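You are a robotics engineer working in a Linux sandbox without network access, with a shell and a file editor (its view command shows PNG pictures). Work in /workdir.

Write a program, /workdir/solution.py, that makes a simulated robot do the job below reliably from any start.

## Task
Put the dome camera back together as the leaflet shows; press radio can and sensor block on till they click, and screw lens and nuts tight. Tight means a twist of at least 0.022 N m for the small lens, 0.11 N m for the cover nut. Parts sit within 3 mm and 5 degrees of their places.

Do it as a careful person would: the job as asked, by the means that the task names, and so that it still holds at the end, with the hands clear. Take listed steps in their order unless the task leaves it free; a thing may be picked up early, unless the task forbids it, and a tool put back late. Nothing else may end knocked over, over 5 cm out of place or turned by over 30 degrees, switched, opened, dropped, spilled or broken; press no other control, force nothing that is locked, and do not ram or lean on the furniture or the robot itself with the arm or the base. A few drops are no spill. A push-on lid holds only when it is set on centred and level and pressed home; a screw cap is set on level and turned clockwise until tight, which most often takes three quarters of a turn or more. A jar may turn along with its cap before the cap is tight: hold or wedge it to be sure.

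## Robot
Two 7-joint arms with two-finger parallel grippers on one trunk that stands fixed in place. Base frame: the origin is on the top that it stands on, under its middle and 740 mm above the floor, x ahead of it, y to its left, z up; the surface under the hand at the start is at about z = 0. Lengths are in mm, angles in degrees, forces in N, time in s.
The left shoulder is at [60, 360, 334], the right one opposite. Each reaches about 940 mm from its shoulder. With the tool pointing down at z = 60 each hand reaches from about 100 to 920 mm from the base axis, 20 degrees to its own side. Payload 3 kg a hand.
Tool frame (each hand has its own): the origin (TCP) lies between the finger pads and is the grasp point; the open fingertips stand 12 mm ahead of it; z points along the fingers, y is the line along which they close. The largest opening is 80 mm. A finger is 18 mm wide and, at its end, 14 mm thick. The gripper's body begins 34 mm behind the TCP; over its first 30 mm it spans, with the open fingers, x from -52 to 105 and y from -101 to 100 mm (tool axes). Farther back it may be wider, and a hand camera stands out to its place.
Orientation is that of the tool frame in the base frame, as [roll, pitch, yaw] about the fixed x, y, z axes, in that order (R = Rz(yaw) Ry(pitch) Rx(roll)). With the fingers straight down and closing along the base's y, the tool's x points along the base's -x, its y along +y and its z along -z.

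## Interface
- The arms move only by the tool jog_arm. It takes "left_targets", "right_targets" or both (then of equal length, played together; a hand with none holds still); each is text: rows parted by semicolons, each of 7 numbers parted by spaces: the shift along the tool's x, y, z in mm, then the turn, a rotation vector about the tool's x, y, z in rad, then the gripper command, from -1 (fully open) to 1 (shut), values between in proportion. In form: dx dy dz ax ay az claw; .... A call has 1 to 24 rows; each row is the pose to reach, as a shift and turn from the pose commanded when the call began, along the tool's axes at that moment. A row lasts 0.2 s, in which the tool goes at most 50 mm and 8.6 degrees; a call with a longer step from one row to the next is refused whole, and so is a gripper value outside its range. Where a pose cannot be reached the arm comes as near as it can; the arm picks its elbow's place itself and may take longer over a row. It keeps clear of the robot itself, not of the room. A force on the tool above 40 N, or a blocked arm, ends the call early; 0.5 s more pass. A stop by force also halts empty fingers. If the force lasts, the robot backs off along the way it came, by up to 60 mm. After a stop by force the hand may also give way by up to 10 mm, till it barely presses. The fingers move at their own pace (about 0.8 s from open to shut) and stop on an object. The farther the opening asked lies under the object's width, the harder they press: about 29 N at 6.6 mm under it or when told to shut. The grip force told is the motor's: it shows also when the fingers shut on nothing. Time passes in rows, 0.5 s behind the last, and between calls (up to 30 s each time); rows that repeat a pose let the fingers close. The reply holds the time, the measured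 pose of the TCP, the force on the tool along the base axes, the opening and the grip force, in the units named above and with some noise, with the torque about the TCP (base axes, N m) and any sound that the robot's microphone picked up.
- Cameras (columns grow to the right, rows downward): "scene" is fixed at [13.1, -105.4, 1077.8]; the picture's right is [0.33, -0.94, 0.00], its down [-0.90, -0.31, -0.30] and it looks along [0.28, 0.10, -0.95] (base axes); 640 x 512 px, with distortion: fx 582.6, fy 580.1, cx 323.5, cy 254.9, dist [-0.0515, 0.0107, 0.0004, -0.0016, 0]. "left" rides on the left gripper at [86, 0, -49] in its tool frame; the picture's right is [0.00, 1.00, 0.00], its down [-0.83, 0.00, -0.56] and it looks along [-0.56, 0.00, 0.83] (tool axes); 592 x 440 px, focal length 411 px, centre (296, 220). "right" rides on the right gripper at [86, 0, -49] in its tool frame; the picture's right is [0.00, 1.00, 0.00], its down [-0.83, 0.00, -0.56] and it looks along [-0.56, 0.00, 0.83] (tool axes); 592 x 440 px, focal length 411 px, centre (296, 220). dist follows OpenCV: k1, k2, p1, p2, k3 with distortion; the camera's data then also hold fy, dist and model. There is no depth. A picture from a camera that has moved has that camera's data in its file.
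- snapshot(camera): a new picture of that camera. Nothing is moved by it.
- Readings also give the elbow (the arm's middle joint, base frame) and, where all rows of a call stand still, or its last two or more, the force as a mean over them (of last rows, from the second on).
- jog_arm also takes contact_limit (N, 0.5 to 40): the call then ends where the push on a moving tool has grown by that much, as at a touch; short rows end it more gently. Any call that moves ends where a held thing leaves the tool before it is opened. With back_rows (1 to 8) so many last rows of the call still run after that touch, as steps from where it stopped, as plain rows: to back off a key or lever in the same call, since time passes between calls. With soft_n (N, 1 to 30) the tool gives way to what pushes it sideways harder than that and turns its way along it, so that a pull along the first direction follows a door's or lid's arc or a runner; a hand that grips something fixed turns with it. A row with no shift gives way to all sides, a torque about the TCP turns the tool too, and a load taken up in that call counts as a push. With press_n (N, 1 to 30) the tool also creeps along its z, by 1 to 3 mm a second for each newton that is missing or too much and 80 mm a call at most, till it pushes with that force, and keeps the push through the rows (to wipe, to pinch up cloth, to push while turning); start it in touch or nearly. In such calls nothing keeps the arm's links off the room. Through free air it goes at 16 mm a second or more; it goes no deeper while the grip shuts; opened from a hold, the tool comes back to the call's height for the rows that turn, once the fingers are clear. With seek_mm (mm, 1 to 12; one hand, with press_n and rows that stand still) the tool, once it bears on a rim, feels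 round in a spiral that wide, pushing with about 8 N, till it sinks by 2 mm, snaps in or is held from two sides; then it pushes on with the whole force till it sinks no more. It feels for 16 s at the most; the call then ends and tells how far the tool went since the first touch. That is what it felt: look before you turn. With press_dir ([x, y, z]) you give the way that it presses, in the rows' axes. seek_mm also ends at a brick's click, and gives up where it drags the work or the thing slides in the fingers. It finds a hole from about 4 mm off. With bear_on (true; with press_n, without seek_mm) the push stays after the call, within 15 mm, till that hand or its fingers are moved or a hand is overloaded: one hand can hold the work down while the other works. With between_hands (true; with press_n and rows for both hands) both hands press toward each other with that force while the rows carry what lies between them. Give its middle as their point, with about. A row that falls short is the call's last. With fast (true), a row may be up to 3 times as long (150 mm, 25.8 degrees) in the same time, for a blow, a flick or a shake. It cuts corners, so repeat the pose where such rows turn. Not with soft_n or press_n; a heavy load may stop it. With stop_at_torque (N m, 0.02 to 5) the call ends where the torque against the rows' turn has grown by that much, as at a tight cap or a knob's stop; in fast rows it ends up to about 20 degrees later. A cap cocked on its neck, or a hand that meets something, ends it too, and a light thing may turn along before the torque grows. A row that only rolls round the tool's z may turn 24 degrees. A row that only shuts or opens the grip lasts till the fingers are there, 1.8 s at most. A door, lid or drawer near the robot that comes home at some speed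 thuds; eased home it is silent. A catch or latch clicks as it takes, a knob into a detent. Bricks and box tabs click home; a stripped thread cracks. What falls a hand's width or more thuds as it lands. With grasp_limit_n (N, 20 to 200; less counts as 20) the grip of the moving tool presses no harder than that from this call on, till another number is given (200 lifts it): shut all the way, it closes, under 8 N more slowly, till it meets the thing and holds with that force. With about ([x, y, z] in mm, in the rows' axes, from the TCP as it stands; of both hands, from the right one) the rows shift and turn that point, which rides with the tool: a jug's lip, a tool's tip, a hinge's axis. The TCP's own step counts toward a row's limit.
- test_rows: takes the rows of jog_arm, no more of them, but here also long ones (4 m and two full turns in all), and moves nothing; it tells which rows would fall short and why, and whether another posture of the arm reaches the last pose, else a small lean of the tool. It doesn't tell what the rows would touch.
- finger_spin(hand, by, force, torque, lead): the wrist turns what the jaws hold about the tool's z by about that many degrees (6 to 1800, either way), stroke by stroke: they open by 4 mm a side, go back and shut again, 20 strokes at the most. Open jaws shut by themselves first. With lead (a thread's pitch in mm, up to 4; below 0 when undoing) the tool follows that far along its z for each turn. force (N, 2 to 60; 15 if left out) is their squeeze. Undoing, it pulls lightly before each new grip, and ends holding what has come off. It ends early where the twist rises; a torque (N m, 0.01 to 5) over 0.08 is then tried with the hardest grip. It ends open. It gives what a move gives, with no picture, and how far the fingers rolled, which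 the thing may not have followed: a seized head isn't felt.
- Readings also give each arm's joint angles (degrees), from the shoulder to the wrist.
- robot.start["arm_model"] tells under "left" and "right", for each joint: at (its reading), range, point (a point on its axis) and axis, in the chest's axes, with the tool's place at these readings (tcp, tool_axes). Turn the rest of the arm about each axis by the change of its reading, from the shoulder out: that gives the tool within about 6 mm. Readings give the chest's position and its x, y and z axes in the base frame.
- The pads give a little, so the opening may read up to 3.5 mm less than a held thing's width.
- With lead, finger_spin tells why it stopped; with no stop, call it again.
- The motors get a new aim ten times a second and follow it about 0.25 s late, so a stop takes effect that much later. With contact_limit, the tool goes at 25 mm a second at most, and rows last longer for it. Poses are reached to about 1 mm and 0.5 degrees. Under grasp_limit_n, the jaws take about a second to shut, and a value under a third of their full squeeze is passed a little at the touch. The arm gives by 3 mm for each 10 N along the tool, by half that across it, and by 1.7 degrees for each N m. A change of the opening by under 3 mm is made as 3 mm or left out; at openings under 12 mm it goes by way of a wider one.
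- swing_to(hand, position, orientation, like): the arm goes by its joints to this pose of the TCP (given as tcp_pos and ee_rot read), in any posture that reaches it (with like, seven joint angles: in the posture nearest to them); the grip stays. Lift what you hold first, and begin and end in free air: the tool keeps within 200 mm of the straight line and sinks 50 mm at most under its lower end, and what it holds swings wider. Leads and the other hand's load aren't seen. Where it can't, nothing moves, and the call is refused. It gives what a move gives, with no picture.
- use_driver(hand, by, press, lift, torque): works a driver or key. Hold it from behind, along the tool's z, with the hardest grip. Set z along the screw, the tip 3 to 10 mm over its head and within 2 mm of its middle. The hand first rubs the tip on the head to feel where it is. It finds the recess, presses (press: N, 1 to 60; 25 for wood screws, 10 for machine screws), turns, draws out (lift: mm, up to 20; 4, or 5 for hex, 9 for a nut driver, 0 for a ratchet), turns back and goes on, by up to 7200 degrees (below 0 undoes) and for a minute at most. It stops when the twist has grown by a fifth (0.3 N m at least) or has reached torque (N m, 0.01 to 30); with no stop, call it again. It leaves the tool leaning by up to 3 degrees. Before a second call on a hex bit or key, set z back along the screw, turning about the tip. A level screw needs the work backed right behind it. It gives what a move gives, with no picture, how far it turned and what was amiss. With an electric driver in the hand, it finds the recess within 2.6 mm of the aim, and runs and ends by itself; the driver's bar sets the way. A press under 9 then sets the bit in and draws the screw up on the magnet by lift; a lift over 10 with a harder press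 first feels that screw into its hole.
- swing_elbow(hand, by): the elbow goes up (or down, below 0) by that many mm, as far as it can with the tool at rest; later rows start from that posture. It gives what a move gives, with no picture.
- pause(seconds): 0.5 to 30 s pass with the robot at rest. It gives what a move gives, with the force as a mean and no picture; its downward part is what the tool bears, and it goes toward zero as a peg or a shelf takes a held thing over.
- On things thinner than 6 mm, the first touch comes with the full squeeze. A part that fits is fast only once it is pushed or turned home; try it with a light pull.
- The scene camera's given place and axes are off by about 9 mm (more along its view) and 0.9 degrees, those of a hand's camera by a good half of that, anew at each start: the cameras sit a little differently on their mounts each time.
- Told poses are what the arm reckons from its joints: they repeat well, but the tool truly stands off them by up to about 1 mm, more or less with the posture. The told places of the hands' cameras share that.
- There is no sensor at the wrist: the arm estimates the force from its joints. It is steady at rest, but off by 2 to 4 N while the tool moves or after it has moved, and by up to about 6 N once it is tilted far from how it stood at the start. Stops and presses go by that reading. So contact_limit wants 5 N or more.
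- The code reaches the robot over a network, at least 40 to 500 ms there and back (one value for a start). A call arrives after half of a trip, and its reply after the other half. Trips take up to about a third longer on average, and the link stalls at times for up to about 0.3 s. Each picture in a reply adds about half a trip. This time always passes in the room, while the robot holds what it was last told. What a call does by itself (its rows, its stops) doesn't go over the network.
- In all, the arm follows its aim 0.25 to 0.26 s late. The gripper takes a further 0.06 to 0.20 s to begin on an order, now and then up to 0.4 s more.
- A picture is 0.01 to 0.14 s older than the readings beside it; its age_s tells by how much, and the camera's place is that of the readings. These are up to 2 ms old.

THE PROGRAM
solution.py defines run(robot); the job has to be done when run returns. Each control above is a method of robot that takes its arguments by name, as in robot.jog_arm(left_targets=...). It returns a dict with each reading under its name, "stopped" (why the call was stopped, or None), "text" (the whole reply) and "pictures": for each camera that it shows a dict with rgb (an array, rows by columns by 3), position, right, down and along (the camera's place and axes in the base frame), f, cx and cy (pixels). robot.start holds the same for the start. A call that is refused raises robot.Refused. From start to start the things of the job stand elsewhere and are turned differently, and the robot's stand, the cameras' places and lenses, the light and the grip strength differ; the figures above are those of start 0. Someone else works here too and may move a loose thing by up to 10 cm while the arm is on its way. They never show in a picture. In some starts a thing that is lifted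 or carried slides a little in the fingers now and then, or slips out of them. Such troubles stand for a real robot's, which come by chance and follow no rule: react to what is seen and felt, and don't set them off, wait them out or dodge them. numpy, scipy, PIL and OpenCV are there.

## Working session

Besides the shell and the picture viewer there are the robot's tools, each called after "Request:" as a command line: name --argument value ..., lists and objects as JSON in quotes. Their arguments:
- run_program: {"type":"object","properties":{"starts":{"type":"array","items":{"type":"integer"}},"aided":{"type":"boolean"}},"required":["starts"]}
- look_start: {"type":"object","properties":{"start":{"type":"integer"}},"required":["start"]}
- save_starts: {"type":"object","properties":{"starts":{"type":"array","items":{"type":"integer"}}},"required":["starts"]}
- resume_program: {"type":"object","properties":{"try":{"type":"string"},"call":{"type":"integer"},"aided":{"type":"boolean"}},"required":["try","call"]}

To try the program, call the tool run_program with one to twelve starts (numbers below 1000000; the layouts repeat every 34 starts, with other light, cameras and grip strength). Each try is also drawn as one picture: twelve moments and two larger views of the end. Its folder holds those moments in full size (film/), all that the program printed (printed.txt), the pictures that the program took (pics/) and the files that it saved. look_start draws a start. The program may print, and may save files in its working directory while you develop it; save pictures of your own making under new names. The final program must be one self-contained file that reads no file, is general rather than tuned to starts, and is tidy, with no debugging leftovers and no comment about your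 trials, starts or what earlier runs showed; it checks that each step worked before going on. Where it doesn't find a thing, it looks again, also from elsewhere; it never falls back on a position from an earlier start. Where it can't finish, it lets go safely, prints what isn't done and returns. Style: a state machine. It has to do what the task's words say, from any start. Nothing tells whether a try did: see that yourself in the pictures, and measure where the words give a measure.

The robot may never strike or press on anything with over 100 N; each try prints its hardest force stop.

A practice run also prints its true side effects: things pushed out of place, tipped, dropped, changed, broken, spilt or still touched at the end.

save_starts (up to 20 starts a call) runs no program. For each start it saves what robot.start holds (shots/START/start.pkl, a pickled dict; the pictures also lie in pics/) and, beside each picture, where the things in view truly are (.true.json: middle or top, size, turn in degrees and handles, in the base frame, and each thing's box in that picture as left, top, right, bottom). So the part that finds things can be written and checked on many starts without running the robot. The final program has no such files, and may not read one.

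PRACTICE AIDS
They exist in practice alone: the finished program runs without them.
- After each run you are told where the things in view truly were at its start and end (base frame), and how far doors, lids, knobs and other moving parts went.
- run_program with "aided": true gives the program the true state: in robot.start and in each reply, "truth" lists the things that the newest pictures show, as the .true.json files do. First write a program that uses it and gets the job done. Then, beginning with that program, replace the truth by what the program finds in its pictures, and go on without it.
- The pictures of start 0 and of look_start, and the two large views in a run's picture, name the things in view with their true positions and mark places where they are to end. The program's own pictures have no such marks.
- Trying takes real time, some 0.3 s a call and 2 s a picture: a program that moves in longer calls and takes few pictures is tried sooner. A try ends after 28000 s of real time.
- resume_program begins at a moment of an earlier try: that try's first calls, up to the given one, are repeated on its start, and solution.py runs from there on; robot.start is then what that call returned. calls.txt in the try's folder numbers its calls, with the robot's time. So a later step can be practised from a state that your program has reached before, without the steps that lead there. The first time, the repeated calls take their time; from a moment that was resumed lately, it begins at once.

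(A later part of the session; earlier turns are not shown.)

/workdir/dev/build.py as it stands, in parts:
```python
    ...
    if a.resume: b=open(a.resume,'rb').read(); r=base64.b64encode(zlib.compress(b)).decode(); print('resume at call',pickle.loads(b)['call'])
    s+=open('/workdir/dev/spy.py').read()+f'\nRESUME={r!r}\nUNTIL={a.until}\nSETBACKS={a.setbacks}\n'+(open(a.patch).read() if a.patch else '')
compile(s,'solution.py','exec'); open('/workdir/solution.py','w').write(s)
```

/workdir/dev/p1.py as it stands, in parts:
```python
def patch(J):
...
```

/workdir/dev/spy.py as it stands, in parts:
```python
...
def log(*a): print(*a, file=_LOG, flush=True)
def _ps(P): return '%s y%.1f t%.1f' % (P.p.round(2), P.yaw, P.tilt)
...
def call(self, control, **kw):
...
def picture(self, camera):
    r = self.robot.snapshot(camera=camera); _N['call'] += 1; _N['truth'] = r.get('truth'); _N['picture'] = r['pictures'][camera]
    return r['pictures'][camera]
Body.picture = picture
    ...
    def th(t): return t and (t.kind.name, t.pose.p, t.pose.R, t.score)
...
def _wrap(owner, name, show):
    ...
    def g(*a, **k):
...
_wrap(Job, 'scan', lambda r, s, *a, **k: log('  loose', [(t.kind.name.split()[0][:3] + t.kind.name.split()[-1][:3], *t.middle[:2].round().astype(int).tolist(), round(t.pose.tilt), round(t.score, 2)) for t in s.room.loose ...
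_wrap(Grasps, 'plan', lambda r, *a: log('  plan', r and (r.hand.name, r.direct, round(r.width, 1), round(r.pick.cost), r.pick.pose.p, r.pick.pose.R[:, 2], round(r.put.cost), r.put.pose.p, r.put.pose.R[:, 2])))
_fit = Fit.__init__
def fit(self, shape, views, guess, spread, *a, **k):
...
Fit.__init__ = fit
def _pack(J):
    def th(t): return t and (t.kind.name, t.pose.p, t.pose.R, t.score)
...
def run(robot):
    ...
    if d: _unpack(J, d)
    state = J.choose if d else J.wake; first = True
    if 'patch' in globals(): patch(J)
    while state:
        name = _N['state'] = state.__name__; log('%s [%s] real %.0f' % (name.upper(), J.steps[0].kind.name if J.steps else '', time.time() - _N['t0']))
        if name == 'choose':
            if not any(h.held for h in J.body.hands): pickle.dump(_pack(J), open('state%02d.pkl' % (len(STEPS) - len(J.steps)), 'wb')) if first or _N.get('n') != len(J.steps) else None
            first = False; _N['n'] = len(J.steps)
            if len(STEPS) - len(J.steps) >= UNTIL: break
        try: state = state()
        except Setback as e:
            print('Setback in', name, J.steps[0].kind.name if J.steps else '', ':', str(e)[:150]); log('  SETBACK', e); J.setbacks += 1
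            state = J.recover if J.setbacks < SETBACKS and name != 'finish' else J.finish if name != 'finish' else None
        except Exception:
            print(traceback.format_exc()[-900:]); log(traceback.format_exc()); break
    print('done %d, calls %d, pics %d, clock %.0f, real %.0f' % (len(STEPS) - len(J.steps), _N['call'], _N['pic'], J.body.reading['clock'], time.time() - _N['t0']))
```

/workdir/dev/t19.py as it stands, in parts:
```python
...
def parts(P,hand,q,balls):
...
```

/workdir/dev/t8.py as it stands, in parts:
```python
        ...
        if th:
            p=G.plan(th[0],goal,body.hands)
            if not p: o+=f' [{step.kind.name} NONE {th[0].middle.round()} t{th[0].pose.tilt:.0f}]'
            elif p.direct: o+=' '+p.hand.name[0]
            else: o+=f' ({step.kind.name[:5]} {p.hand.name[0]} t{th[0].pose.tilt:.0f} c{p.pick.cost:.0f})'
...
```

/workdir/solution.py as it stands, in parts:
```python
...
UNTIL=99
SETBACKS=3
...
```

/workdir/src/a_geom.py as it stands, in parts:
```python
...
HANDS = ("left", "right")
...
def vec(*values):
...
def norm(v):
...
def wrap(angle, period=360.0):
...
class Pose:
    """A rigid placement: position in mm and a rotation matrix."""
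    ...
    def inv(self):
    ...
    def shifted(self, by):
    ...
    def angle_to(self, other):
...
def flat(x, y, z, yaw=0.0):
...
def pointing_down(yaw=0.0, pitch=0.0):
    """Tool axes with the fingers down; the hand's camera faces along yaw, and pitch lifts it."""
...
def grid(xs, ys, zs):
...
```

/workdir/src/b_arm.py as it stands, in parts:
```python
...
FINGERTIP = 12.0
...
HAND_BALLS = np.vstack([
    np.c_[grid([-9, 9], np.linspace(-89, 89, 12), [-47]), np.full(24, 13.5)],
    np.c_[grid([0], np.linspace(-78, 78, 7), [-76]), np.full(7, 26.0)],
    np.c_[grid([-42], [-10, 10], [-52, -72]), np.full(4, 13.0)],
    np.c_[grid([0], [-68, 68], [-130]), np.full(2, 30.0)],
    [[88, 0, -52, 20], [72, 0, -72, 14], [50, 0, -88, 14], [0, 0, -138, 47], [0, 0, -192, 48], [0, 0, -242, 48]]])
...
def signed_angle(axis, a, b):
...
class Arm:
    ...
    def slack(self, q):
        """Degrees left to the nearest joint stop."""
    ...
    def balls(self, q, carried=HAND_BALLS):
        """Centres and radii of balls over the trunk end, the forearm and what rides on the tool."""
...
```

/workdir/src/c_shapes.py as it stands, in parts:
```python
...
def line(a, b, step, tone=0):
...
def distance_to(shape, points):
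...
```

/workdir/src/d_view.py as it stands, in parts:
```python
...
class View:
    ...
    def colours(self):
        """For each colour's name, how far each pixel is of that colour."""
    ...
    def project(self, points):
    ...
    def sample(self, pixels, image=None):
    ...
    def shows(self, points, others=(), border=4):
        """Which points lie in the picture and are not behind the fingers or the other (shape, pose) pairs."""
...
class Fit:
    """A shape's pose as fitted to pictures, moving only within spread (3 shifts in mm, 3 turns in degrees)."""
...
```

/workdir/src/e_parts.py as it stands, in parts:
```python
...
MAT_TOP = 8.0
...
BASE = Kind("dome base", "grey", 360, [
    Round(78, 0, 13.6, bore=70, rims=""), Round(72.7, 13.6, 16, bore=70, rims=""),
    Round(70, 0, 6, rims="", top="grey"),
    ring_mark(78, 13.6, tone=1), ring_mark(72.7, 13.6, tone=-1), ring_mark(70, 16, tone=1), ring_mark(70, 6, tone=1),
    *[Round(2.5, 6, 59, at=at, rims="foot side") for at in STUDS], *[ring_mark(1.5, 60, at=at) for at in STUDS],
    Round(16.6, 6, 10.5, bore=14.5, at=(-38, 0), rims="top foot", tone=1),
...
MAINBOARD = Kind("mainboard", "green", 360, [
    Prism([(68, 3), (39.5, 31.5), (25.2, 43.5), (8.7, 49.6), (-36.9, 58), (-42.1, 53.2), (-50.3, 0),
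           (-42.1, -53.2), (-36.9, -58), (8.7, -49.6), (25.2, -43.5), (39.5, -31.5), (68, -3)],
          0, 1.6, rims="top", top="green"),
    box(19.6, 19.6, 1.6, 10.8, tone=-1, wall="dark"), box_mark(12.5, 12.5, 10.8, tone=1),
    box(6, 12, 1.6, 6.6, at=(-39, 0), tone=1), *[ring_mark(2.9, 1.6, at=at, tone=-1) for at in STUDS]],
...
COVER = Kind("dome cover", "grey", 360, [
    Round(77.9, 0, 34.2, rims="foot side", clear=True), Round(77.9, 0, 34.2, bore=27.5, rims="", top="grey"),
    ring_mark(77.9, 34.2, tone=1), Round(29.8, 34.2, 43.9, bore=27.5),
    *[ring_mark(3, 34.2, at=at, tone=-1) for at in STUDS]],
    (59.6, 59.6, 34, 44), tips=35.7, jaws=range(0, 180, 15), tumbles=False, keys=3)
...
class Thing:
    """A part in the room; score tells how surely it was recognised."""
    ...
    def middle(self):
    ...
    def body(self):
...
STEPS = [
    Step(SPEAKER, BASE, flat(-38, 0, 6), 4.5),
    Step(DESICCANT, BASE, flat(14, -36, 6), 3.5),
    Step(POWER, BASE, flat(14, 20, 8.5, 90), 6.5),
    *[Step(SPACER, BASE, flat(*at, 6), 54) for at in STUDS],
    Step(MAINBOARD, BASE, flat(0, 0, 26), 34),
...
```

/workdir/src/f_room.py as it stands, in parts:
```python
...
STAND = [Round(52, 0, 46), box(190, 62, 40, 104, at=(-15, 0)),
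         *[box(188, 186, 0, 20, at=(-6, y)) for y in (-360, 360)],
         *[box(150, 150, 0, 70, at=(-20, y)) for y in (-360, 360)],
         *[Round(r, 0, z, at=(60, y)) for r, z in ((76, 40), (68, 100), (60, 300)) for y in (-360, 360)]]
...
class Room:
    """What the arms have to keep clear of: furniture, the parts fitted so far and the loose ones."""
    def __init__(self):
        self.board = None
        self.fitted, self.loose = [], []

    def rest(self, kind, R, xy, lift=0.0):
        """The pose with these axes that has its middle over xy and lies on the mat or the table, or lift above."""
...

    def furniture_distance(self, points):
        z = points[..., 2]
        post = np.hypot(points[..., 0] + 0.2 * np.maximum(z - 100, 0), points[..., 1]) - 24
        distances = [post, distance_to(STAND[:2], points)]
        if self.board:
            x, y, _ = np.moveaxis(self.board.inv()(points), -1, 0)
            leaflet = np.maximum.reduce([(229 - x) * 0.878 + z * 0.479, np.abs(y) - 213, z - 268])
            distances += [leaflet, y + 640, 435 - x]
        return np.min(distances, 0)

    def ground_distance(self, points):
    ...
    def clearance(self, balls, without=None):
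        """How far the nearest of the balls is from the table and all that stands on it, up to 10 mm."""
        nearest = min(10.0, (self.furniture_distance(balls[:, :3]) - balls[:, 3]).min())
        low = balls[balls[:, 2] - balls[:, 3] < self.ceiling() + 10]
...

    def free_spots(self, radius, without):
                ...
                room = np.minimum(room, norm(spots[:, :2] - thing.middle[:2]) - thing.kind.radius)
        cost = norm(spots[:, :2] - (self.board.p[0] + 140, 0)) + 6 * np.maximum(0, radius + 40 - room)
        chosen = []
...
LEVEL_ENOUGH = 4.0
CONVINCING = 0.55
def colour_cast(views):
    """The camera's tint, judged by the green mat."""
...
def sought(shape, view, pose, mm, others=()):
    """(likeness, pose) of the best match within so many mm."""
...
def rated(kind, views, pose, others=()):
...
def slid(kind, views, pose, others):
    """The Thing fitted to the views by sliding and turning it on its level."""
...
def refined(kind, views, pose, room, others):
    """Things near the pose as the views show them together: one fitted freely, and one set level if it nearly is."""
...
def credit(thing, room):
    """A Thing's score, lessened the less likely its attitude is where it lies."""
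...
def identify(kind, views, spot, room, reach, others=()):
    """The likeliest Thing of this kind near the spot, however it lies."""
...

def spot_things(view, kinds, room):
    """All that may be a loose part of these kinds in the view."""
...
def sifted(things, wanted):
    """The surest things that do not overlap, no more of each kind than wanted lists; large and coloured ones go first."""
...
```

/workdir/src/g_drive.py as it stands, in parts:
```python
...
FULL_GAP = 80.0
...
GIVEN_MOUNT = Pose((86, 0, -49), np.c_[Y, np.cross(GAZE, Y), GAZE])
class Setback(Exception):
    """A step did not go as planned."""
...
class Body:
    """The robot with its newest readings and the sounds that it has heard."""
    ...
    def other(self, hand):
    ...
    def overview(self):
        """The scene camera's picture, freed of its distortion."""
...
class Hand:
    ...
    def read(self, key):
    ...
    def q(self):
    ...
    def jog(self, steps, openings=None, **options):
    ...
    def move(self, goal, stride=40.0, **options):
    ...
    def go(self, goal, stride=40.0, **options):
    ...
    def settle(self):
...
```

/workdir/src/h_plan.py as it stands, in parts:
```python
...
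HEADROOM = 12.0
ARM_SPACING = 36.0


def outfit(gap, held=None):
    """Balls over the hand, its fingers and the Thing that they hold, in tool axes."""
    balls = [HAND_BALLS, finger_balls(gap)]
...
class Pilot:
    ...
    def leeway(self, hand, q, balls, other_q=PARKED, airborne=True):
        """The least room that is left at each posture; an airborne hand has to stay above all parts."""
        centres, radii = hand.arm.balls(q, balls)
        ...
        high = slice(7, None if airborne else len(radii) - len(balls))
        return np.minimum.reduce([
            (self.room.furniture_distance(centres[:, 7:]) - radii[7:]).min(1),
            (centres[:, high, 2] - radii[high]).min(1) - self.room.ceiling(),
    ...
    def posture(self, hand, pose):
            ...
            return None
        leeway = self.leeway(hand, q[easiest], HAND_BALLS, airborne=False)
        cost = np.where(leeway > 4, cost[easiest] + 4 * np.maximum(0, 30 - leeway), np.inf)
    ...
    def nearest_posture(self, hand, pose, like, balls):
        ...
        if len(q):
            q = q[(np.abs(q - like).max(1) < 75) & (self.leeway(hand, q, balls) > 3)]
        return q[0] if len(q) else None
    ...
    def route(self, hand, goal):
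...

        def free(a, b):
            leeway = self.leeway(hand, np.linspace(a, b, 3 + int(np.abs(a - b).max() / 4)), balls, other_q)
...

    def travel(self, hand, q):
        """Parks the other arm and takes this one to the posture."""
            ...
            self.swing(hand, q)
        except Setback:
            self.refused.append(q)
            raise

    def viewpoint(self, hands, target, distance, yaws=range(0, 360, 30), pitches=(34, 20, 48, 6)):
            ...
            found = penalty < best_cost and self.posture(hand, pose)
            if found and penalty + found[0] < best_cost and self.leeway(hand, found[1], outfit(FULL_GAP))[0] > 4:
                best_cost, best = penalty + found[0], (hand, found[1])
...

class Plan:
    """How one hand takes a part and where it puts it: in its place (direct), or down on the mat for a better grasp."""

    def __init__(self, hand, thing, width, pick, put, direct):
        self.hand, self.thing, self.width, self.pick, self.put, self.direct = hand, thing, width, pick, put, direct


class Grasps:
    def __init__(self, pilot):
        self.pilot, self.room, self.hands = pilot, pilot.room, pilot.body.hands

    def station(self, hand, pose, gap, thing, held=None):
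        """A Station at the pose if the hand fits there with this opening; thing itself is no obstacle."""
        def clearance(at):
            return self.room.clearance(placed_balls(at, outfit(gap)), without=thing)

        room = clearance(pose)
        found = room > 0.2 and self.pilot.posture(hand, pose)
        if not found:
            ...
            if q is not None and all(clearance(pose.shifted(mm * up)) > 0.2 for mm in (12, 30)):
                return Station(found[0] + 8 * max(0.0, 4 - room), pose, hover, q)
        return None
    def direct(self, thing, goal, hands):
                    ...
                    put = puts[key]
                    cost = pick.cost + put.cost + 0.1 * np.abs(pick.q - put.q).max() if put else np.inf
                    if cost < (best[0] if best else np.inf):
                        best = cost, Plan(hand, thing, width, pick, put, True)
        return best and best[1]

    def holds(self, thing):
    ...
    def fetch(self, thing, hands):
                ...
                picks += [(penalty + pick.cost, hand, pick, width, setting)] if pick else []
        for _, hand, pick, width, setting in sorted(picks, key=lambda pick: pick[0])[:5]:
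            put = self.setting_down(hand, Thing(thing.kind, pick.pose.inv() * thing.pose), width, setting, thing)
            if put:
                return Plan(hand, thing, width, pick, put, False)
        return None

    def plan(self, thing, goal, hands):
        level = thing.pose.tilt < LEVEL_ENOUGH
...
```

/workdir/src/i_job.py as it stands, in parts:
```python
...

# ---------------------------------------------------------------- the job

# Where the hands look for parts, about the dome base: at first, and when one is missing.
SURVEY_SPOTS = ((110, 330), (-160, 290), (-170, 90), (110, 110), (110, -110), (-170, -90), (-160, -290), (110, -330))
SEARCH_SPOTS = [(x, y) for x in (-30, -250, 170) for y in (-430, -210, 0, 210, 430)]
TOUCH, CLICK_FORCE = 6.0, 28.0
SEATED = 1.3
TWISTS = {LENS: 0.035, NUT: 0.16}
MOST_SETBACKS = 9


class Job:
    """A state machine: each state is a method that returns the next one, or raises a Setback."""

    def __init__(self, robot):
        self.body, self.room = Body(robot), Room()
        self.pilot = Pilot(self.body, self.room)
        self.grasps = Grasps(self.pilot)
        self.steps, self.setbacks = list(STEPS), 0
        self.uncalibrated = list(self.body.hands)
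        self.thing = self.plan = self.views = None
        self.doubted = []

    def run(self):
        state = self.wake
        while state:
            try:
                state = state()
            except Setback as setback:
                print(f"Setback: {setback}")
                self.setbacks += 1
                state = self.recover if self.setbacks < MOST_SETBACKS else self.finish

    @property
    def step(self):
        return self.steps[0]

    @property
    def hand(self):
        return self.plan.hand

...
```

View /workdir/pics/m.png

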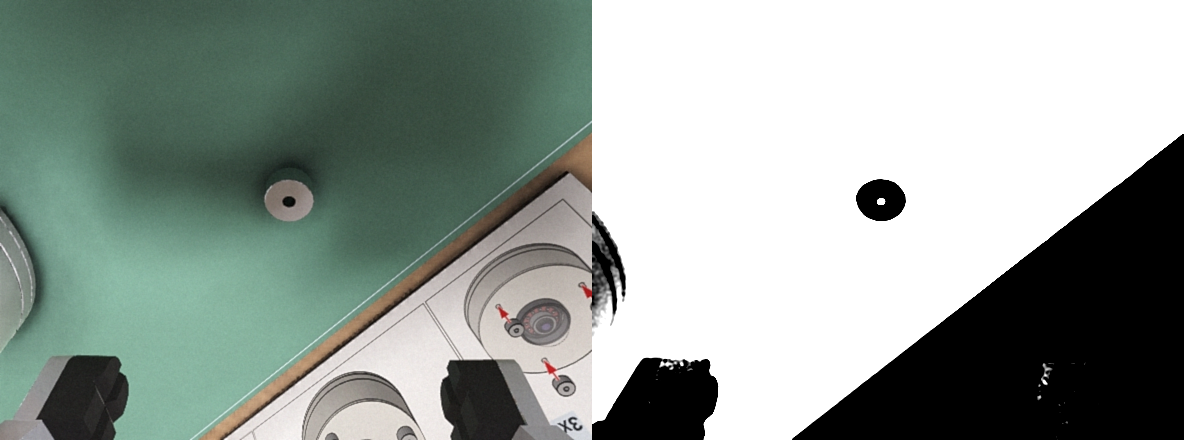

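```bash
cd /workdir; python3 - <<'E'
s=open('src/f_room.py').read()
s=s.replace('''        self.fitted, self.loose = [], []

''','''        self.fitted, self.loose, self.taken_spots = [], [], []

    def move_assembly(self, change):
        for thing in self.fitted:
            thing.pose = change * thing.pose

''')
s=s.replace('''    def furniture_distance(self, points):
        z = points[..., 2]
        post = np.hypot(points[..., 0] + 0.2 * np.maximum(z - 100, 0), points[..., 1]) - 24
        distances = [post, distance_to(STAND[:2], points)]
        if self.board:
            x, y, _ = np.moveaxis(self.board.inv()(points), -1, 0)
            leaflet = np.maximum.reduce([(229 - x) * 0.878 + z * 0.479, np.abs(y) - 213, z - 268])
            distances += [leaflet, y + 640, 435 - x]
        return np.min(distances, 0)
''','''    def furniture_distances(self, points):
        """Distances to the robot's camera post, and to the leaflet and the walls."""
        z = points[..., 2]
        post = np.hypot(points[..., 0] + 0.2 * np.maximum(z - 100, 0), points[..., 1]) - 24
        others = np.full(z.shape, 1000.0)
        if self.board:
            x, y, _ = np.moveaxis(self.board.inv()(points), -1, 0)
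            leaflet = np.maximum.reduce([(229 - x) * 0.878 + z * 0.479, np.abs(y) - 213, z - 268])
            others = np.minimum.reduce([leaflet, y + 640, 435 - x])
        return np.array([np.minimum(post, distance_to(STAND[:2], points)), others])
''')
s=s.replace("(self.furniture_distance(balls[:, :3]) - balls[:, 3]).min()","(self.furniture_distances(balls[:, :3]) - balls[:, 3]).min()")
s=s.replace('''        cost = norm(spots[:, :2] - (self.board.p[0] + 140, 0))''','''        for spot in self.taken_spots:
            room = np.minimum(room, norm(spots[:, :2] - spot[:2]) - 20)
        cost = norm(spots[:, :2] - (self.board.p[0] + 140, 0))''')
open('src/f_room.py','w').write(s)

s=open('src/h_plan.py').read()
s=s.replace('''ARM_SPACING = 36.0
''','''ARM_SPACING = 36.0
# Room wanted on the way: to the camera post, the furniture, the parts below, the other arm and the arm itself.
WAY_MARGINS = vec(38, 8, 8, 8, 8)
LIFTING = vec(0, -14, 0, -10, 0, 8, 0)
''')
s=s.replace('''        """The least room that is left at each posture; an airborne hand has to stay above all parts."""''','''        """For each posture, the room that is left as in WAY_MARGINS; an airborne hand has to stay above all parts."""''')
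s=s.replace('''        return np.minimum.reduce([
            (self.room.furniture_distance(centres[:, 7:]) - radii[7:]).min(1),''','''        return np.column_stack([
            *(self.room.furniture_distances(centres[:, 7:]) - radii[7:]).min(2),''')
s=s.replace("self.leeway(hand, q[easiest], HAND_BALLS, airborne=False)","self.leeway(hand, q[easiest], HAND_BALLS, airborne=False).min(1)")
s=s.replace("(self.leeway(hand, q, balls) > 3)","(self.leeway(hand, q, balls).min(1) > 3)")
s=s.replace("self.leeway(hand, found[1], outfit(FULL_GAP))[0] > 4","self.leeway(hand, found[1], outfit(FULL_GAP)).min() > 4")
a=s.index("        def free(a, b):"); b=s.index("    def travel(self")
s=s[:a]+'''        margins = np.minimum(WAY_MARGINS, self.leeway(hand, np.array([start, goal]), balls, other_q).min(0) - 1)

        def free(a, b):
            return (self.leeway(hand, np.linspace(a, b, 3 + int(np.abs(a - b).max() / 4)), balls, other_q) > margins).all()

        if free(start, goal):
            return [goal]
        chance = np.random.default_rng(len(self.refused))
        for spread in np.linspace(0, 55, 300):
            via = start + chance.uniform(0.3, 0.7) * (goal - start) + min(1.0, 0.15 + spread / 8) * LIFTING
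            via += spread * chance.normal(size=7)
            if hand.arm.slack(via) > 6 and free(via, via) and free(start, via) and free(via, goal):
                return [via, goal]
        raise Setback(f"the {hand.name} arm finds no free way")

    def follow(self, hand, start, end):
        """Swings from one posture to the next; where that is refused, by halves, and short stretches in a line."""
        try:
            hand.swing(end)
        except Refusal:
            if np.abs(end - start).max() < 16:
                hand.go(hand.arm.pose(end))
            else:
                self.follow(hand, start, (start + end) / 2)
                self.follow(hand, (start + end) / 2, end)

    def swing(self, hand, q):
        if np.abs(hand.q - q).max() > 0.3:
            self.rise(hand)
            for posture in self.route(hand, q):
                self.follow(hand, hand.q, posture)
            if norm(hand.pose.p - hand.arm.pose(q).p) > 15 or hand.pose.angle_to(hand.arm.pose(q)) > 5:
                raise Setback(f"the {hand.name} arm fell short")

'''+s[b:]
s=s.replace('''        except Setback:
            self.refused.append(q)
            raise
''','''        except Setback:
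            self.refused.append(q)
            raise
''')
a=s.index("class Plan:"); b=s.index("    def station(self")
s=s[:a]+'''class Plan:
    """How one hand takes a part and where it puts it: in its place (direct), or down on the mat for a better grasp.

    setting is the tool's pitch at which the held part stands upright.
    """

    def __init__(self, cost, hand, width, pick, put, direct, setting=0.0):
        self.cost, self.hand, self.width, self.pick, self.put = cost, hand, width, pick, put
        self.direct, self.setting = direct, setting


class Grasps:
    """Chooses among the ways to take a part; failed lists tool poses at which that went wrong."""

    def __init__(self, pilot):
        self.pilot, self.room, self.failed = pilot, pilot.room, []

'''+s[b:]
s=s.replace('''                return Station(found[0] + 8 * max(0.0, 4 - room), pose, hover, q)''','''                failures = sum(norm(pose.p - other.p) < 10 and abs(closing @ other.R[:, 1]) > 0.92 for other in self.failed)
                return Station(found[0] + 8 * max(0.0, 4 - room) + 120 * failures, pose, hover, q)''')
s=s.replace('''                    cost = pick.cost + put.cost + 0.1 * np.abs(pick.q - put.q).max() if put else np.inf
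                    if cost < (best[0] if best else np.inf):
                        best = cost, Plan(hand, thing, width, pick, put, True)
        return best and best[1]
''','''                    cost = pick.cost + 1.5 * put.cost + 0.1 * np.abs(pick.q - put.q).max() if put else np.inf
                    if cost < (best.cost if best else np.inf):
                        best = Plan(cost, hand, width, pick, put, True)
        return best
''')
s=s.replace('''        for _, hand, pick, width, setting in sorted(picks''','''        for cost, hand, pick, width, setting in sorted(picks''')
s=s.replace("return Plan(hand, thing, width, pick, put, False)","return Plan(cost + put.cost, hand, width, pick, put, False, setting)")
a=s.index("    def plan(self")
s=s[:a]+'''    def plan(self, thing, goal, hands, detour):
        """The best Plan, where going by the mat costs detour more, or None."""
        direct = self.direct(thing, goal, hands) if thing.pose.tilt < LEVEL_ENOUGH else None
        if direct and direct.cost < detour + 20:
            return direct
        fetch = self.fetch(thing, hands)
        return fetch if fetch and not (direct and direct.cost < fetch.cost + detour) else direct
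'''
open('src/h_plan.py','w').write(s)

s=open('src/i_job.py').read()
a=s.index("# ---------------------------------------------------------------- the job")
s=s[:a]+'''# ---------------------------------------------------------------- the job

# Where the hands look for parts, about the dome base: at first, and when one is missing.
SURVEY_SPOTS = ((110, 330), (-160, 290), (-170, 90), (110, 110), (110, -110), (-170, -90), (-160, -290), (110, -330))
SEARCH_SPOTS = [(x, y) for x in (-30, -250, 170) for y in (-430, -210, 0, 210, 430)]
TOUCH, CLICK_FORCES = 6.0, (22.0, 30.0)
SEATED = 2.0
STROKE, STROKE_PLAY = 230.0, 5.5
MOST_SETBACKS = 10


class Attempt:
    """How far the work on one part has come.

    placed: it has been let go on the assembly. fast: it has clicked or is tight. sighted: the assembly has been
    seen anew for it. turned: the degrees that it has been screwed on by.
    """

    def __init__(self):
        self.setbacks = self.stagings = self.turned = 0
        self.placed = self.fast = self.sighted = False


class Job:
    """A state machine: each state is a method that returns the next one, or raises a Setback."""

    def __init__(self, robot):
        self.body, self.room = Body(robot), Room()
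        self.pilot = Pilot(self.body, self.room)
        self.grasps = Grasps(self.pilot)
        self.steps, self.attempt = list(STEPS), Attempt()
        self.uncalibrated = list(self.body.hands)
        self.thing = self.plan = self.views = None
        self.doubted = []

    def run(self):
        state = self.wake
        while state and self.attempt.setbacks < MOST_SETBACKS + 6:
            state = self.advance(state)
        for step in self.steps:
            print(f"Not done: {step.kind.name}")

    def advance(self, state):
        try:
            return state()
        except Setback as setback:
            print(f"Setback: {setback}")
            self.attempt.setbacks += 1
            return self.recover

    @property
    def step(self):
        return self.steps[0]

    @property
    def hand(self):
        return self.plan.hand

    @property
    def host(self):
        return next(thing for thing in self.room.fitted if thing.kind is self.step.host)

    @property
    def landmark(self):
        """The topmost of the large parts of the assembly."""
        return [thing for thing in self.room.fitted if thing.kind in (BASE, MAINBOARD, COVER)][-1]

    @property
    def goal(self):
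        return self.host.pose * self.step.place

    def around(self, *without):
        return [thing.body for thing in self.room.fitted if thing not in without]

    def carried(self, view):
        return [(hand.held.kind.shape, view.tool * hand.held.pose) for hand in self.body.hands if hand.held]

    def look_at(self, target, distance, hands=None, **directions):
        """(hand, view) of the target from above, or None where no hand can take one."""
        found = self.pilot.viewpoint(hands or self.body.hands, target, distance, **directions)
        if not found:
            return None
        self.pilot.travel(*found)
        return found[0], found[0].look()

    # Getting to know the scene

    def wake(self):
        for hand in self.body.hands:
            self.pilot.swing(hand, ASIDE)
        return self.locate

    def locate(self):
        view = self.body.overview()
        view.cast = colour_cast([view])
        likeness, pose = find_base(view)
        if likeness < 0.2:
            raise Setback("the dome base is not in sight")
        self.room.board, self.room.fitted = pose, [Thing(BASE, pose)]
        self.uncalibrated = list(self.body.hands)
        return self.calibrate

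    def calibrate(self):
        hand, base = self.uncalibrated[0], self.room.fitted[0]
        hand.mount, hand.offset = GIVEN_MOUNT, np.zeros(3)
        mirror = np.sign(hand.arm.shoulder[1])
        looks = [self.look_at(base.pose.p + (*aim, 17), distance, [hand], yaws=[mirror * yaw + change for change in (0, 20, -20)],
                              pitches=[pitch, pitch - 12]) for yaw, pitch, distance, aim in CALIBRATION_VIEWS]
        views = [view for _, view in filter(None, looks)]
        if len(views) < 4:
            raise Setback(f"the {hand.name} camera cannot view the dome base")
        hand.cast = colour_cast(views)
        for view in views:
            view.cast = hand.cast
        mount, pose, support = calibrated(views, base.pose)
        first = len(self.uncalibrated) == len(HANDS)
        if support < 0.5 or not (first or norm(base.pose.p - pose.p) < 6):
            raise Setback(f"the {hand.name} camera's views of the dome base disagree")
        if first:
            base.pose = flat(*pose.p[:2], MAT_TOP, pose.yaw)
            self.room.board = Pose(base.pose.p)
        hand.mount, hand.offset = mount, base.pose.p - pose.p
        self.uncalibrated.remove(hand)
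        return self.calibrate if self.uncalibrated else self.survey

    def scan(self, target, **directions):
        """Takes a view of the target and adds the parts in it to the known loose ones."""
        look = self.look_at(target, 330, **directions)
        if look:
            wanted = [step.kind for step in self.steps]
            things = spot_things(look[1], dict.fromkeys(wanted), self.room)
            for thing in things:
                thing.score -= 0.25 * sum(kind is thing.kind and norm(spot - thing.middle[:2]) < 12 for kind, spot in self.doubted)
            self.room.loose = sifted(self.room.loose + things, wanted)

    def survey(self):
        for x, y in SURVEY_SPOTS:
            self.scan(self.room.board((x, y, 0)))
        return self.choose

    def candidates(self):
        return sorted((thing for thing in self.room.loose if thing.kind is self.step.kind), key=lambda thing: -thing.score)

    def search(self):
        """Looks for the missing part, first where it was last."""
        spots = self.room.board([(x, y, 0) for x, y in (*SURVEY_SPOTS, *SEARCH_SPOTS)])
        if self.thing:
            last = self.thing.middle * (1, 1, 0)
            spots = [last, *sorted(spots, key=lambda spot: norm(spot - last))]
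        for spot in spots:
            self.scan(spot, yaws=[yaw + 45 * self.attempt.setbacks for yaw in range(0, 360, 30)])
            if self.candidates():
                return self.choose
        raise Setback(f"the {self.step.kind.name} is not in sight")

    def sight(self, view, thing):
        """Corrects the place of the whole assembly by where the view shows this part of it; tells whether it does."""
        others = self.around(thing) + self.carried(view)
        _, pose = sought(thing.kind.shape, view, thing.pose, 10, others)
        fit = Fit(thing.kind.shape, [view], pose, (1, 1, 0, 0, 0, 1), (6, 4, 3, 2), others)
        seen = fit.support > 0.42 and fit.count > 60
        if seen:
            self.room.move_assembly(fit.pose * thing.pose.inv())
        return seen

    def relocate(self):
        """Looks for the assembly from higher up, since it is not seen where it stood."""
        landmark, before = self.landmark, self.landmark.pose
        look = self.look_at(landmark.middle, 340, [self.hand])
        if not look:
            raise Setback("the hand cannot look at the assembly")
        likeness, pose = max((sought(landmark.kind.shape, look[1], before * flat(0, 0, 0, yaw), 120, self.carried(look[1]))
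                              for yaw in range(0, 360, 3)), key=lambda pair: pair[0])
        if not self.sight(look[1], landmark) and likeness > 0.15:
            self.room.move_assembly(pose * before.inv())
        if not self.sight(look[1], landmark):
            raise Setback("the assembly is not in sight")
        self.attempt.sighted = norm(landmark.pose.p - before.p) < 10 and landmark.pose.angle_to(before) < 10
        if self.hand.held:
            return self.carry if self.attempt.sighted else self.stage
        return self.inspect

    # Taking a part

    def choose(self):
        if not self.steps:
            return self.finish
        if not self.candidates():
            return self.search
        self.thing = self.candidates()[0]
        return self.inspect

    def recognised(self, thing):
        """Puts the Thing in the place of the one looked for; tells whether it is convincing and of the kind wanted."""
        self.room.loose = [other for other in self.room.loose if other is not self.thing]
        if thing.score >= CONVINCING:
            self.room.loose.append(thing)
            if thing.kind is self.step.kind:
                self.thing = thing
                return True
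        self.doubted.append((self.step.kind, self.thing.middle[:2]))
        return False

    def rivals(self, thing):
        """The kinds still to come that may be taken for this doubtful Thing."""
        kinds = dict.fromkeys(step.kind for step in self.steps if thing.score < 0.9 and step.kind is not thing.kind)
        return [kind for kind in kinds if kind.hue == thing.kind.hue and 0.75 < kind.radius / thing.kind.radius < 1.33]

    def make_plan(self, hands):
        plan = self.grasps.plan(self.thing, self.goal, hands, 180 + 400 * self.attempt.stagings)
        if not plan:
            raise Setback(f"no grasp fits the {self.step.kind.name}")
        self.plan = plan

    def inspect(self):
        kind, spot = self.step.kind, self.thing.middle
        look = self.look_at(spot, 165 + 1.1 * kind.radius, pitches=(22, 34, 10, 48, 0, -12)) or self.look_at(spot, 280)
        if not look:
            raise Setback(f"no hand can look at the {kind.name}")
        hand, view = look
        self.views = [view]
        thing = identify(kind, self.views, spot, self.room, 14, self.around())
        if thing.score > 0.7 * CONVINCING and (thing.pose.tilt > 0.1 or thing.score < 0.8):
            yaw = Pose(R=view.tool.R @ pointing_down()).yaw
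            look = self.look_at(thing.middle, 165 + 1.1 * kind.radius, [hand], pitches=(0, 10, -12, 22),
                                yaws=[yaw + change for change in (60, -60, 90, -90, 35, -35, 130, -130)])
            self.views += [look[1]] if look else []
            thing = identify(kind, self.views, thing.middle, self.room, 6, self.around())
        rivals = [identify(rival, self.views, thing.middle, self.room, 6, self.around()) for rival in self.rivals(thing)]
        if not self.recognised(max([thing, *rivals], key=lambda option: credit(option, self.room) + 0.1 * (option is thing))):
            return self.search
        self.make_plan(self.body.hands)
        return self.preview if kind is COVER and self.plan.direct else self.approach

    def preview(self):
        """Sights the assembly with the hand still empty, before a part that will hide it."""
        self.pilot.travel(self.hand, self.plan.put.q)
        self.attempt.sighted = self.sight(self.hand.look(), self.host) or self.attempt.sighted
        return self.approach if self.attempt.sighted else self.relocate

    def approach(self):
        """Looks once more from right above the grasp."""
        self.pilot.travel(self.hand, self.plan.pick.q)
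        self.views = [self.views[0], self.hand.look()]
        things = refined(self.step.kind, self.views, self.thing.pose, self.room, self.around())
        thing = max(things, key=lambda thing: credit(thing, self.room))
        if thing.pose.tilt < 0.1:
            thing = slid(thing.kind, self.views[-1:], thing.pose, self.around())
        if not self.recognised(rated(thing.kind, self.views[-1:], thing.pose, self.around())):
            return self.search
        self.make_plan([self.hand])
        return self.pick

    def pick(self):
        hand, plan, station, kind = self.hand, self.plan, self.plan.pick, self.step.kind
        if np.abs(hand.q - station.q).max() > 10:
            self.pilot.travel(hand, station.q)
        hand.opening = min(FULL_GAP, plan.width + PICK_PLAY)
        hand.go(station.hover)
        hand.go(station.pose.shifted(26 * station.up), stride=15)
        for height, stride in ((6, 5), (0, 3)):
            touched = hand.move(station.pose.shifted(height * station.up), stride, contact_limit=TOUCH)
            if touched and norm(hand.pose.p - station.pose.p) > 2.5:
                self.grasps.failed.append(station.pose)
                raise Setback(f"the fingers met something beside the {kind.name}")
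        hand.settle()
        held = hand.pose.inv() * self.thing.pose
        if kind.soft:
            hand.grip(plan.width + 4)
        hand.grip(plan.width - 1.2 if kind.soft else 0, grasp_limit_n=200)
        if not plan.width - (5 if plan.direct else 14) < hand.gap < plan.width + (2 if plan.direct else 6):
            self.grasps.failed.append(station.pose)
            raise Setback(f"the fingers did not close on the {kind.name}")
        squared = (station.pose.inv() * flat(*self.thing.pose.p, self.thing.pose.yaw)).R if plan.direct else held.R
        hand.held = Thing(kind, Pose(held.p * (1, not plan.direct, 1), squared))
        self.room.loose = [other for other in self.room.loose if other is not self.thing]
        if self.attempt.placed and self.step.thread:
            return self.screw
        self.attempt.placed = False
        hand.go(hand.pose.shifted(10 * station.up), stride=4)
        self.pilot.rise(hand, station.up)
        return self.carry

    def gripping(self, hand):
        return hand.gap > min(hand.held.kind.section[:2]) - 6

    def check_hold(self):
        if not self.gripping(self.hand):
            raise Setback(f"the {self.step.kind.name} has left the fingers")

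    def carry(self):
        self.check_hold()
        self.pilot.travel(self.hand, self.plan.put.q)
        self.check_hold()
        return self.align if self.plan.direct else self.set_down

    def stage(self):
        """Changes the plan to setting the held part down, on a free spot or else where it lay."""
        plan = self.plan
        plan.put = self.grasps.setting_down(self.hand, self.hand.held, plan.width, plan.setting, None) or plan.pick
        plan.direct = False
        return self.carry

    def unhand(self):
        hand = self.hand
        if hand.held:
            self.thing, hand.held = Thing(hand.held.kind, hand.pose * hand.held.pose), None

    def withdraw(self, hand, play, up=Z):
        hand.grip(max(hand.gap, min(hand.gap, self.plan.width) + play))
        hand.go(hand.pose.shifted(12 * up), stride=5)
        self.pilot.rise(hand, up)
        hand.grip(FULL_GAP)

    def bare(self, view, spot, radius):
        """Whether nothing but mat shows round the spot."""
        span = np.arange(-radius, radius, 2.0)
        offsets = grid(span, span, [0])
        points = spot + offsets[norm(offsets) < radius]
        points = points[view.shows(points, self.carried(view) + self.around())]
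        return not len(points) or 4 * np.sum(view.sample(view.project(points), view.colours["mat"]) < 0.5) < 60 + 2 * radius

    def set_down(self):
        hand, station = self.hand, self.plan.put
        spot = (station.pose * hand.held.pose)(hand.held.kind.middle) * (1, 1, 0) + MAT_TOP * Z
        if station is not self.plan.pick and not self.bare(hand.look(), spot, hand.held.kind.radius + 14):
            self.room.taken_spots.append(spot)
            return self.stage
        hand.go(station.pose.shifted(14 * station.up), stride=20)
        hand.move(station.pose.shifted(-3 * Z), stride=3, contact_limit=5)
        self.unhand()
        self.room.loose.append(self.thing)
        self.attempt.stagings += 1
        self.withdraw(hand, PICK_PLAY + 4, station.up)
        return self.inspect if self.attempt.setbacks < MOST_SETBACKS else self.finish

    # Fitting a part

    def sight_held(self, view, hand):
        """Corrects the held part's pose, which may have slid along the fingers; tells whether it shows there."""
        held = hand.held
        fit = max((Fit(held.kind.shape, [view], view.tool * held.pose.shifted(slide * Z), (0.04, 0.2, 1, 0, 0.05, 0.5),
                       (5, 4, 3, 2), axes=view.tool.R) for slide in np.arange(-3, 9, 1.5)), key=lambda fit: fit.support)
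        if fit.support > 0.38:
            held.pose = view.tool.inv() * fit.pose
        return fit.support > 0.38

    def seat(self):
        """The tool pose that has the held part in its place, turned as near as may be to how it is held now."""
        held, goal = self.hand.held, self.goal
        spin = (goal.inv() * self.hand.pose * held.pose).yaw
        spin -= wrap(spin, held.kind.symmetry) if held.kind.symmetry else 0
        return goal * flat(0, 0, 0, spin) * held.pose.inv()

    def height(self):
        """How far the held part is above its place."""
        return self.hand.pose.p[2] - self.seat().p[2]

    def align(self):
        hand = self.hand
        hand.go(self.seat().shifted((self.step.entry + 10) * Z), stride=20)
        view = hand.look()
        if not self.sight_held(view, hand):
            raise Setback(f"the {self.step.kind.name} does not sit in the fingers as it should")
        if not self.sight(view, self.host) and not self.attempt.sighted:
            return self.relocate
        for lift in (5, 2):
            hand.go(self.seat().shifted((self.step.entry + lift) * Z), stride=5)
            hand.settle()
        return self.insert

    def sink(self):
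        """Lowers the held part till it bears on something; tells whether it has come down to its landing."""
        hand, step = self.hand, self.step
        depth = self.height() - step.landing + (0.5 if step.kind.soft else 1.5)
        hand.move(hand.pose.shifted(-max(depth, 0.0) * Z), stride=1.8, contact_limit=TOUCH)
        self.check_hold()
        if self.height() > step.landing + SEATED:
            self.sight_held(hand.look(), hand)
        return self.height() < step.landing + SEATED

    def insert(self):
        step, self.body.heard = self.step, ""
        landed = self.sink()
        for _ in range(2):
            if not landed:
                self.hand.jog([Pose()] * 2, press_n=8, seek_mm=3)
                landed = self.sink()
        if not landed and self.height() > min(step.entry - 4, 9):
            raise Setback(f"the {step.kind.name} does not go into its place")
        return self.click if step.clicks else self.screw if step.thread else self.release

    def click(self):
        for force in CLICK_FORCES:
            self.hand.jog([Pose()] * 10, press_n=force)
            if "snap" in self.body.heard:
                break
        self.hand.jog([Pose()] * 5, press_n=3)
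        self.attempt.fast = "snap" in self.body.heard or self.height() < 0.6
        if not self.attempt.fast:
            raise Setback(f"the {self.step.kind.name} did not click home")
        return self.release

    def screw(self):
        """Runs the part down its thread with a light grip, to just short of its seat."""
        hand, thread, attempt = self.hand, self.step.thread, self.attempt
        self.unhand()
        attempt.placed = True
        hand.grip(self.plan.width + STROKE_PLAY)
        hand.roll(hand.roll_left())
        while attempt.turned < 360 * thread.turns - 50:
            forth = min(STROKE, 360 * thread.turns - 30 - attempt.turned)
            stopped = hand.stroke(STROKE / 2 - hand.roll_left(), forth, self.plan.width + STROKE_PLAY,
                                  thread.pitch * forth / 360, grasp_limit_n=20)
            attempt.turned += forth
            if stopped or hand.gap < self.plan.width - 4:
                raise Setback(f"the {self.step.kind.name} does not run down its thread")
        return self.tighten

    def tighten(self):
        """Turns till the twist has risen twice running, with the jaws closing along the rim to keep off the middle."""
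        hand, thread, risen = self.hand, self.step.thread, 0
        outward = self.goal.p - self.host.pose.p
        for _ in range(7):
            if not risen:
                hand.grip(self.plan.width + STROKE_PLAY, grasp_limit_n=200)
                roll = hand.roll_left() - 45
                hand.roll(roll + wrap(signed_angle(Z, outward * (1, 1, 0), hand.pose.R[:, 1]) + 45 - roll, 180))
            stopped = self.body.call("finger_spin", hand=hand.name, by=90, force=thread.squeeze, torque=thread.twist,
                                     lead=thread.pitch)
            risen = risen + 1 if "twist" in (stopped or "") else 0
            if risen == 2:
                self.attempt.fast = True
                return self.release
        raise Setback(f"the {self.step.kind.name} does not get tight")

    def release(self):
        self.unhand()
        self.attempt.placed = True
        self.withdraw(self.hand, RELEASE_PLAY)
        return self.verify

    def verify(self):
        """Looks whether the part sits in its place; one that is only near it is taken again."""
        self.pilot.travel(self.hand, self.plan.put.q)
        view, step, attempt = self.hand.look(), self.step, self.attempt
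        if step.kind is not COVER:
            self.sight(view, self.landmark)
        place = self.goal * flat(0, 0, 0, (self.goal.inv() * self.thing.pose).yaw)
        thing = found_over(place, step, view, self.around())
        offset, seen = place.inv() * thing.pose, thing.score > 0.45
        home = offset.p[2] < 2.5 and norm(offset.p[:2]) < 2.2
        if attempt.fast if (step.clicks or step.thread) and (home or not seen) else seen and home:
            self.room.fitted.append(thing if seen else Thing(step.kind, place))
            self.steps.pop(0)
            self.attempt, self.thing, self.doubted = Attempt(), None, []
            return self.choose
        attempt.fast, attempt.placed = False, seen
        self.thing = Thing(step.kind, thing.pose.shifted(max(0.0, step.landing - offset.p[2]) * Z * bool(step.thread)))
        if not seen:
            self.room.loose.append(self.thing)
            raise Setback(f"the {step.kind.name} is not at its place")
        put = self.plan.put
        pose = Pose(self.thing.pose.p + (step.kind.tips + FINGERTIP) * Z, put.pose.R)
        self.plan.pick = Station(0, pose, pose.shifted((put.hover.p[2] - pose.p[2]) * Z), put.q)
        attempt.setbacks += 1
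        return self.pick if attempt.setbacks < MOST_SETBACKS else self.finish

    # Trouble and the end

    def recover(self):
        """Gets the hands into free air and decides where to go on."""
        attempt, lost = self.attempt, False
        for hand in self.body.hands:
            if hand.held and not (self.gripping(hand) and (not hand.held.kind.soft or self.sight_held(hand.look(), hand))):
                self.thing = Thing(hand.held.kind, self.room.rest(hand.held.kind, np.eye(3), hand.pose.p), CONVINCING)
                self.room.loose.append(self.thing)
                hand.held, lost = None, True
            if hand.held or hand.gap > FULL_GAP - 1:
                self.pilot.rise(hand)
            else:
                self.withdraw(hand, RELEASE_PLAY)
        if self.plan and self.hand.held:
            if attempt.setbacks > MOST_SETBACKS + 1:
                return self.abandon
            return self.carry if attempt.setbacks % 2 and attempt.setbacks < MOST_SETBACKS else self.stage
        if attempt.setbacks >= MOST_SETBACKS:
            return self.finish
        if self.uncalibrated:
            return self.wake
        return self.verify if attempt.placed else self.inspect if lost else self.choose

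    def abandon(self):
        """Lowers a part that cannot be taken anywhere till it bears on what is below, and lets go of it."""
        self.hand.move(self.hand.pose.shifted(-self.hand.pose.p[2] * Z), stride=4, contact_limit=TOUCH)
        self.unhand()
        self.withdraw(self.hand, PICK_PLAY)
        return self.finish

    def finish(self):
        self.attempt.setbacks = max(self.attempt.setbacks, MOST_SETBACKS)
        for hand in self.body.hands:
            self.pilot.swing(hand, PARKED)
        return None


def run(robot):
    Job(robot).run()
'''
open('src/i_job.py','w').write(s)

s=open('src/f_room.py').read()
s=s.replace('''def spot_things(view''','''def found_over(place, step, view, others):
    """The Thing that the view shows at the step's place, or else stuck on its way down to there."""
    def merit(thing):
        return thing.score - 0.15 * norm((thing.pose.p - place.p)[:2]) - 0.005 * (thing.pose.p - place.p)[2]

    seated = slid(step.kind, [view], place, others)
    lifts = [] if merit(seated) > 0.5 and norm(seated.pose.p - place.p) < 1.3 else np.arange(2, step.entry + 2, 2.0)
    return max([seated] + [slid(step.kind, [view], place.shifted(lift * Z), others) for lift in lifts], key=merit)


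def spot_things(view''')
open('src/f_room.py','w').write(s)
E
cat > dev/spy_tail.txt <<'E'
E
python3 - <<'E'
s=open('/workdir/dev/spy.py').read()
a=s.index('_fit = Fit.__init__'); b=s.index('def _pack')
s=s[:a]+'''_sight = Job.sight
def sight(self, view, thing):
    before = thing.pose; _N['fits'] = []; r = _sight(self, view, thing); f = _N['fits'][-1]
    log('   sight', thing.kind.name, r, 'd', (f.pose.p - before.p)[:2], round(wrap(f.pose.yaw - before.yaw), 1), 'sup %.2f n%d' % (f.support, f.count)); return r
Job.sight = sight
_sh = Job.sight_held
def sight_held(self, view, hand):
    before = hand.held.pose; _N['fits'] = []; r = _sh(self, view, hand); f = max(_N['fits'], key=lambda f: f.support)
    log('   held', r, 'd', hand.held.pose.p - before.p, 'sup %.2f n%d' % (f.support, f.count)); return r
Job.sight_held = sight_held
_fit = Fit.__init__
def fit(self, *a, **k):
    _fit(self, *a, **k); _N['fits'] = _N.get('fits', [])[-20:] + [self]
Fit.__init__ = fit
_wrap(globals(), 'found_over', lambda r, place, step, *a: log('   found', _ps(place.inv() * r.pose), round(r.score, 2), [(t['centre'], t['yaw'], t['tilt'], t.get('foot_top_z')) for t in (_N['truth'] or []) if (step.kind.name.split()[-1] in t['name'] or t['name'] == 'dome base') and norm(np.array(t['centre'][:2]) - place.p[:2]) < 70]))
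_wrap(Job, 'sink', lambda r, s: log('   sink', r, 'height %.1f' % s.height()))
_wrap(Job, 'bare', lambda r, s, *a: log('   bare', r))
_wrap(Pilot, 'route', lambda r, s, h, g: len(r) > 1 and log('   via', r[0].round(), 'from', h.q.round(), 'to', g.round()))
'''+s[b:]
s=s.replace("(r.hand.name, r.direct, round(r.width, 1),","(r.hand.name, r.direct, round(r.cost), round(r.width, 1),")
s=s.replace("    return r['pictures'][camera]","    return r['pictures'][camera]")
a=s.index("    state = J.choose if d")
s=s[:a]+'''    state = J.choose if d else J.wake; first = True
    if 'patch' in globals(): patch(J)
    while state:
        name = _N['state'] = state.__name__; log('%s [%s] real %.0f' % (name.upper(), J.steps[0].kind.name if J.steps else '', time.time() - _N['t0']))
        if name == 'choose':
            if not any(h.held for h in J.body.hands): pickle.dump(_pack(J), open('state%02d.pkl' % (len(STEPS) - len(J.steps)), 'wb')) if first or _N.get('n') != len(J.steps) else None
            first = False; _N['n'] = len(J.steps)
            if len(STEPS) - len(J.steps) >= UNTIL: break
        try: state = state()
        except Setback as e:
            print('Setback in', name, J.steps[0].kind.name if J.steps else '', ':', str(e)[:110]); log('  SETBACK', e); J.attempt.setbacks += 1
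            state = J.recover
        except Exception:
            print(traceback.format_exc()[-700:]); log(traceback.format_exc()); break
        if J.steps and J.attempt.setbacks >= SETBACKS or J.attempt.setbacks > MOST_SETBACKS + 6: break
    print('done %d, calls %d, pics %d, clock %.0f, real %.0f' % (len(STEPS) - len(J.steps), _N['call'], _N['pic'], J.body.reading['clock'], time.time() - _N['t0']))
'''
open('/workdir/dev/spy.py','w').write(s)
s=open('/workdir/dev/t8.py').read()
s=s.replace("G.plan(th[0],goal,body.hands)","G.plan(th[0],goal,body.hands,180)").replace("o+=' '+p.hand.name[0]","o+=' '+p.hand.name[0]+'%.0f'%p.cost")
open('/workdir/dev/t8.py','w').write(s)
E
cd dev; python3 build.py --setbacks 6; (python3 t8.py 0 1 2 3 > /tmp/a.txt &  python3 t8.py 4 14 22 5 > /tmp/b.txt; wait); cat /tmp/a.txt /tmp/b.txt
```

```text
0 12  r34 (desic l t23 c253) (power r t10 c19) r36 r61 (brass l t0 c48) r30 l60 r152 l65 l23 l49 r24 r22 l40 l140 - -
1 11  l26 (desic r t0 c32) l43 l34 r179 (brass r t0 c31) l32 l27 l28 l94 l83 l142 l20 l21 (dome  r t0 c17) (cover l t0 c134) - -
2 12  l59 (desic l t24 c46) (power r t0 c69) (brass r t90 c102) r42 l228 r32 l65 l69 r32 l20 l52 l20 l22 r222 l21 - -
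3 13  r32 r30 (power r t0 c88) r42 r36 (brass l t0 c80) r29 r78 r166 l22 l21 r45 r22 r20 l32 r250 - -
4 9  l32 (desic l t36 c33) r49 r40 r104 r183 r31 l25 l89 l21 l20 l45 l22 l20 r42 l21 - -
14 11  l35 l253 r99 l40 l50 (brass r t0 c40) l69 l28 l104 l23 l30 l48 l29 l27 r87 l78 - -
22 8  l32 (desic r t0 c26) r115 l39 r42 r165 r32 l24 l32 r30 l20 r92 l22 l20 r115 l123 - -
5 8  l29 r44 (power l t11 c87) r124 r48 r181 r39 l77 l25 l20 l15 l40 l17 l19 l23 (cover l t41 c16) - -
```

```bash
cd /workdir; python3 - <<'E'
s=open('src/i_job.py').read()
def rep(a,b):
    global s
    assert s.count(a)==1,(a,s.count(a)); s=s.replace(a,b)
rep('''        self.pilot.travel(self.hand, self.plan.put.q)
        view, step, attempt = self.hand.look(), self.step, self.attempt
        if step.kind is not COVER:
            self.sight(view, self.landmark)
''','''        view, step, attempt = self.hand.look(), self.step, self.attempt
        self.sight(view, self.landmark, [self.thing.body])
''')
rep('''    def sight(self, view, thing):''','''    def sight(self, view, thing, hiding=()):''')
rep('''self.around(thing) + self.carried(view)
        _, pose''','''[*self.around(thing), *self.carried(view), *hiding]
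        _, pose''')
rep('''hand.stroke(STROKE / 2 - hand.roll_left(), forth, self.plan.width + STROKE_PLAY,
''','''hand.stroke(min(STROKE / 2 - hand.roll_left(), STROKE + 20), forth, self.plan.width + STROKE_PLAY,
''')
rep('''        raise Setback(f"the {self.step.kind.name} is not in sight")''','''        self.doubted = []
        raise Setback(f"the {self.step.kind.name} is not in sight")''')
rep('''        self.attempt.stagings += 1
''','''        self.attempt.stagings += 1
        self.attempt.setbacks += self.attempt.stagings > 3
''')
a=s.index("        span = np.arange(-radius"); b=s.index("    def set_down")
s=s[:a]+'''        span = np.arange(-radius - 8, radius + 8, 2.0)
        points = spot + grid(span, span, [0])
        shown = view.shows(points, self.carried(view) + self.around()).reshape(len(span), -1)
        points = points[(cv2.erode(np.uint8(shown), np.ones((9, 9))).ravel() > 0) & (norm(points - spot) < radius)]
        return not len(points) or np.sum(view.sample(view.project(points), view.colours["mat"]) < 0.5) < 15

'''+s[b:]
open('src/i_job.py','w').write(s)
s=open('dev/spy.py').read()
rep("def sight(self, view, thing):","def sight(self, view, thing, *a):")
rep("_sight(self, view, thing)","_sight(self, view, thing, *a)")
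open('dev/spy.py','w').write(s)
E
cd dev; python3 build.py --setbacks 6; python3 -m pyflakes ../solution.py 2>/dev/null | head
```

```text
(no output)
```

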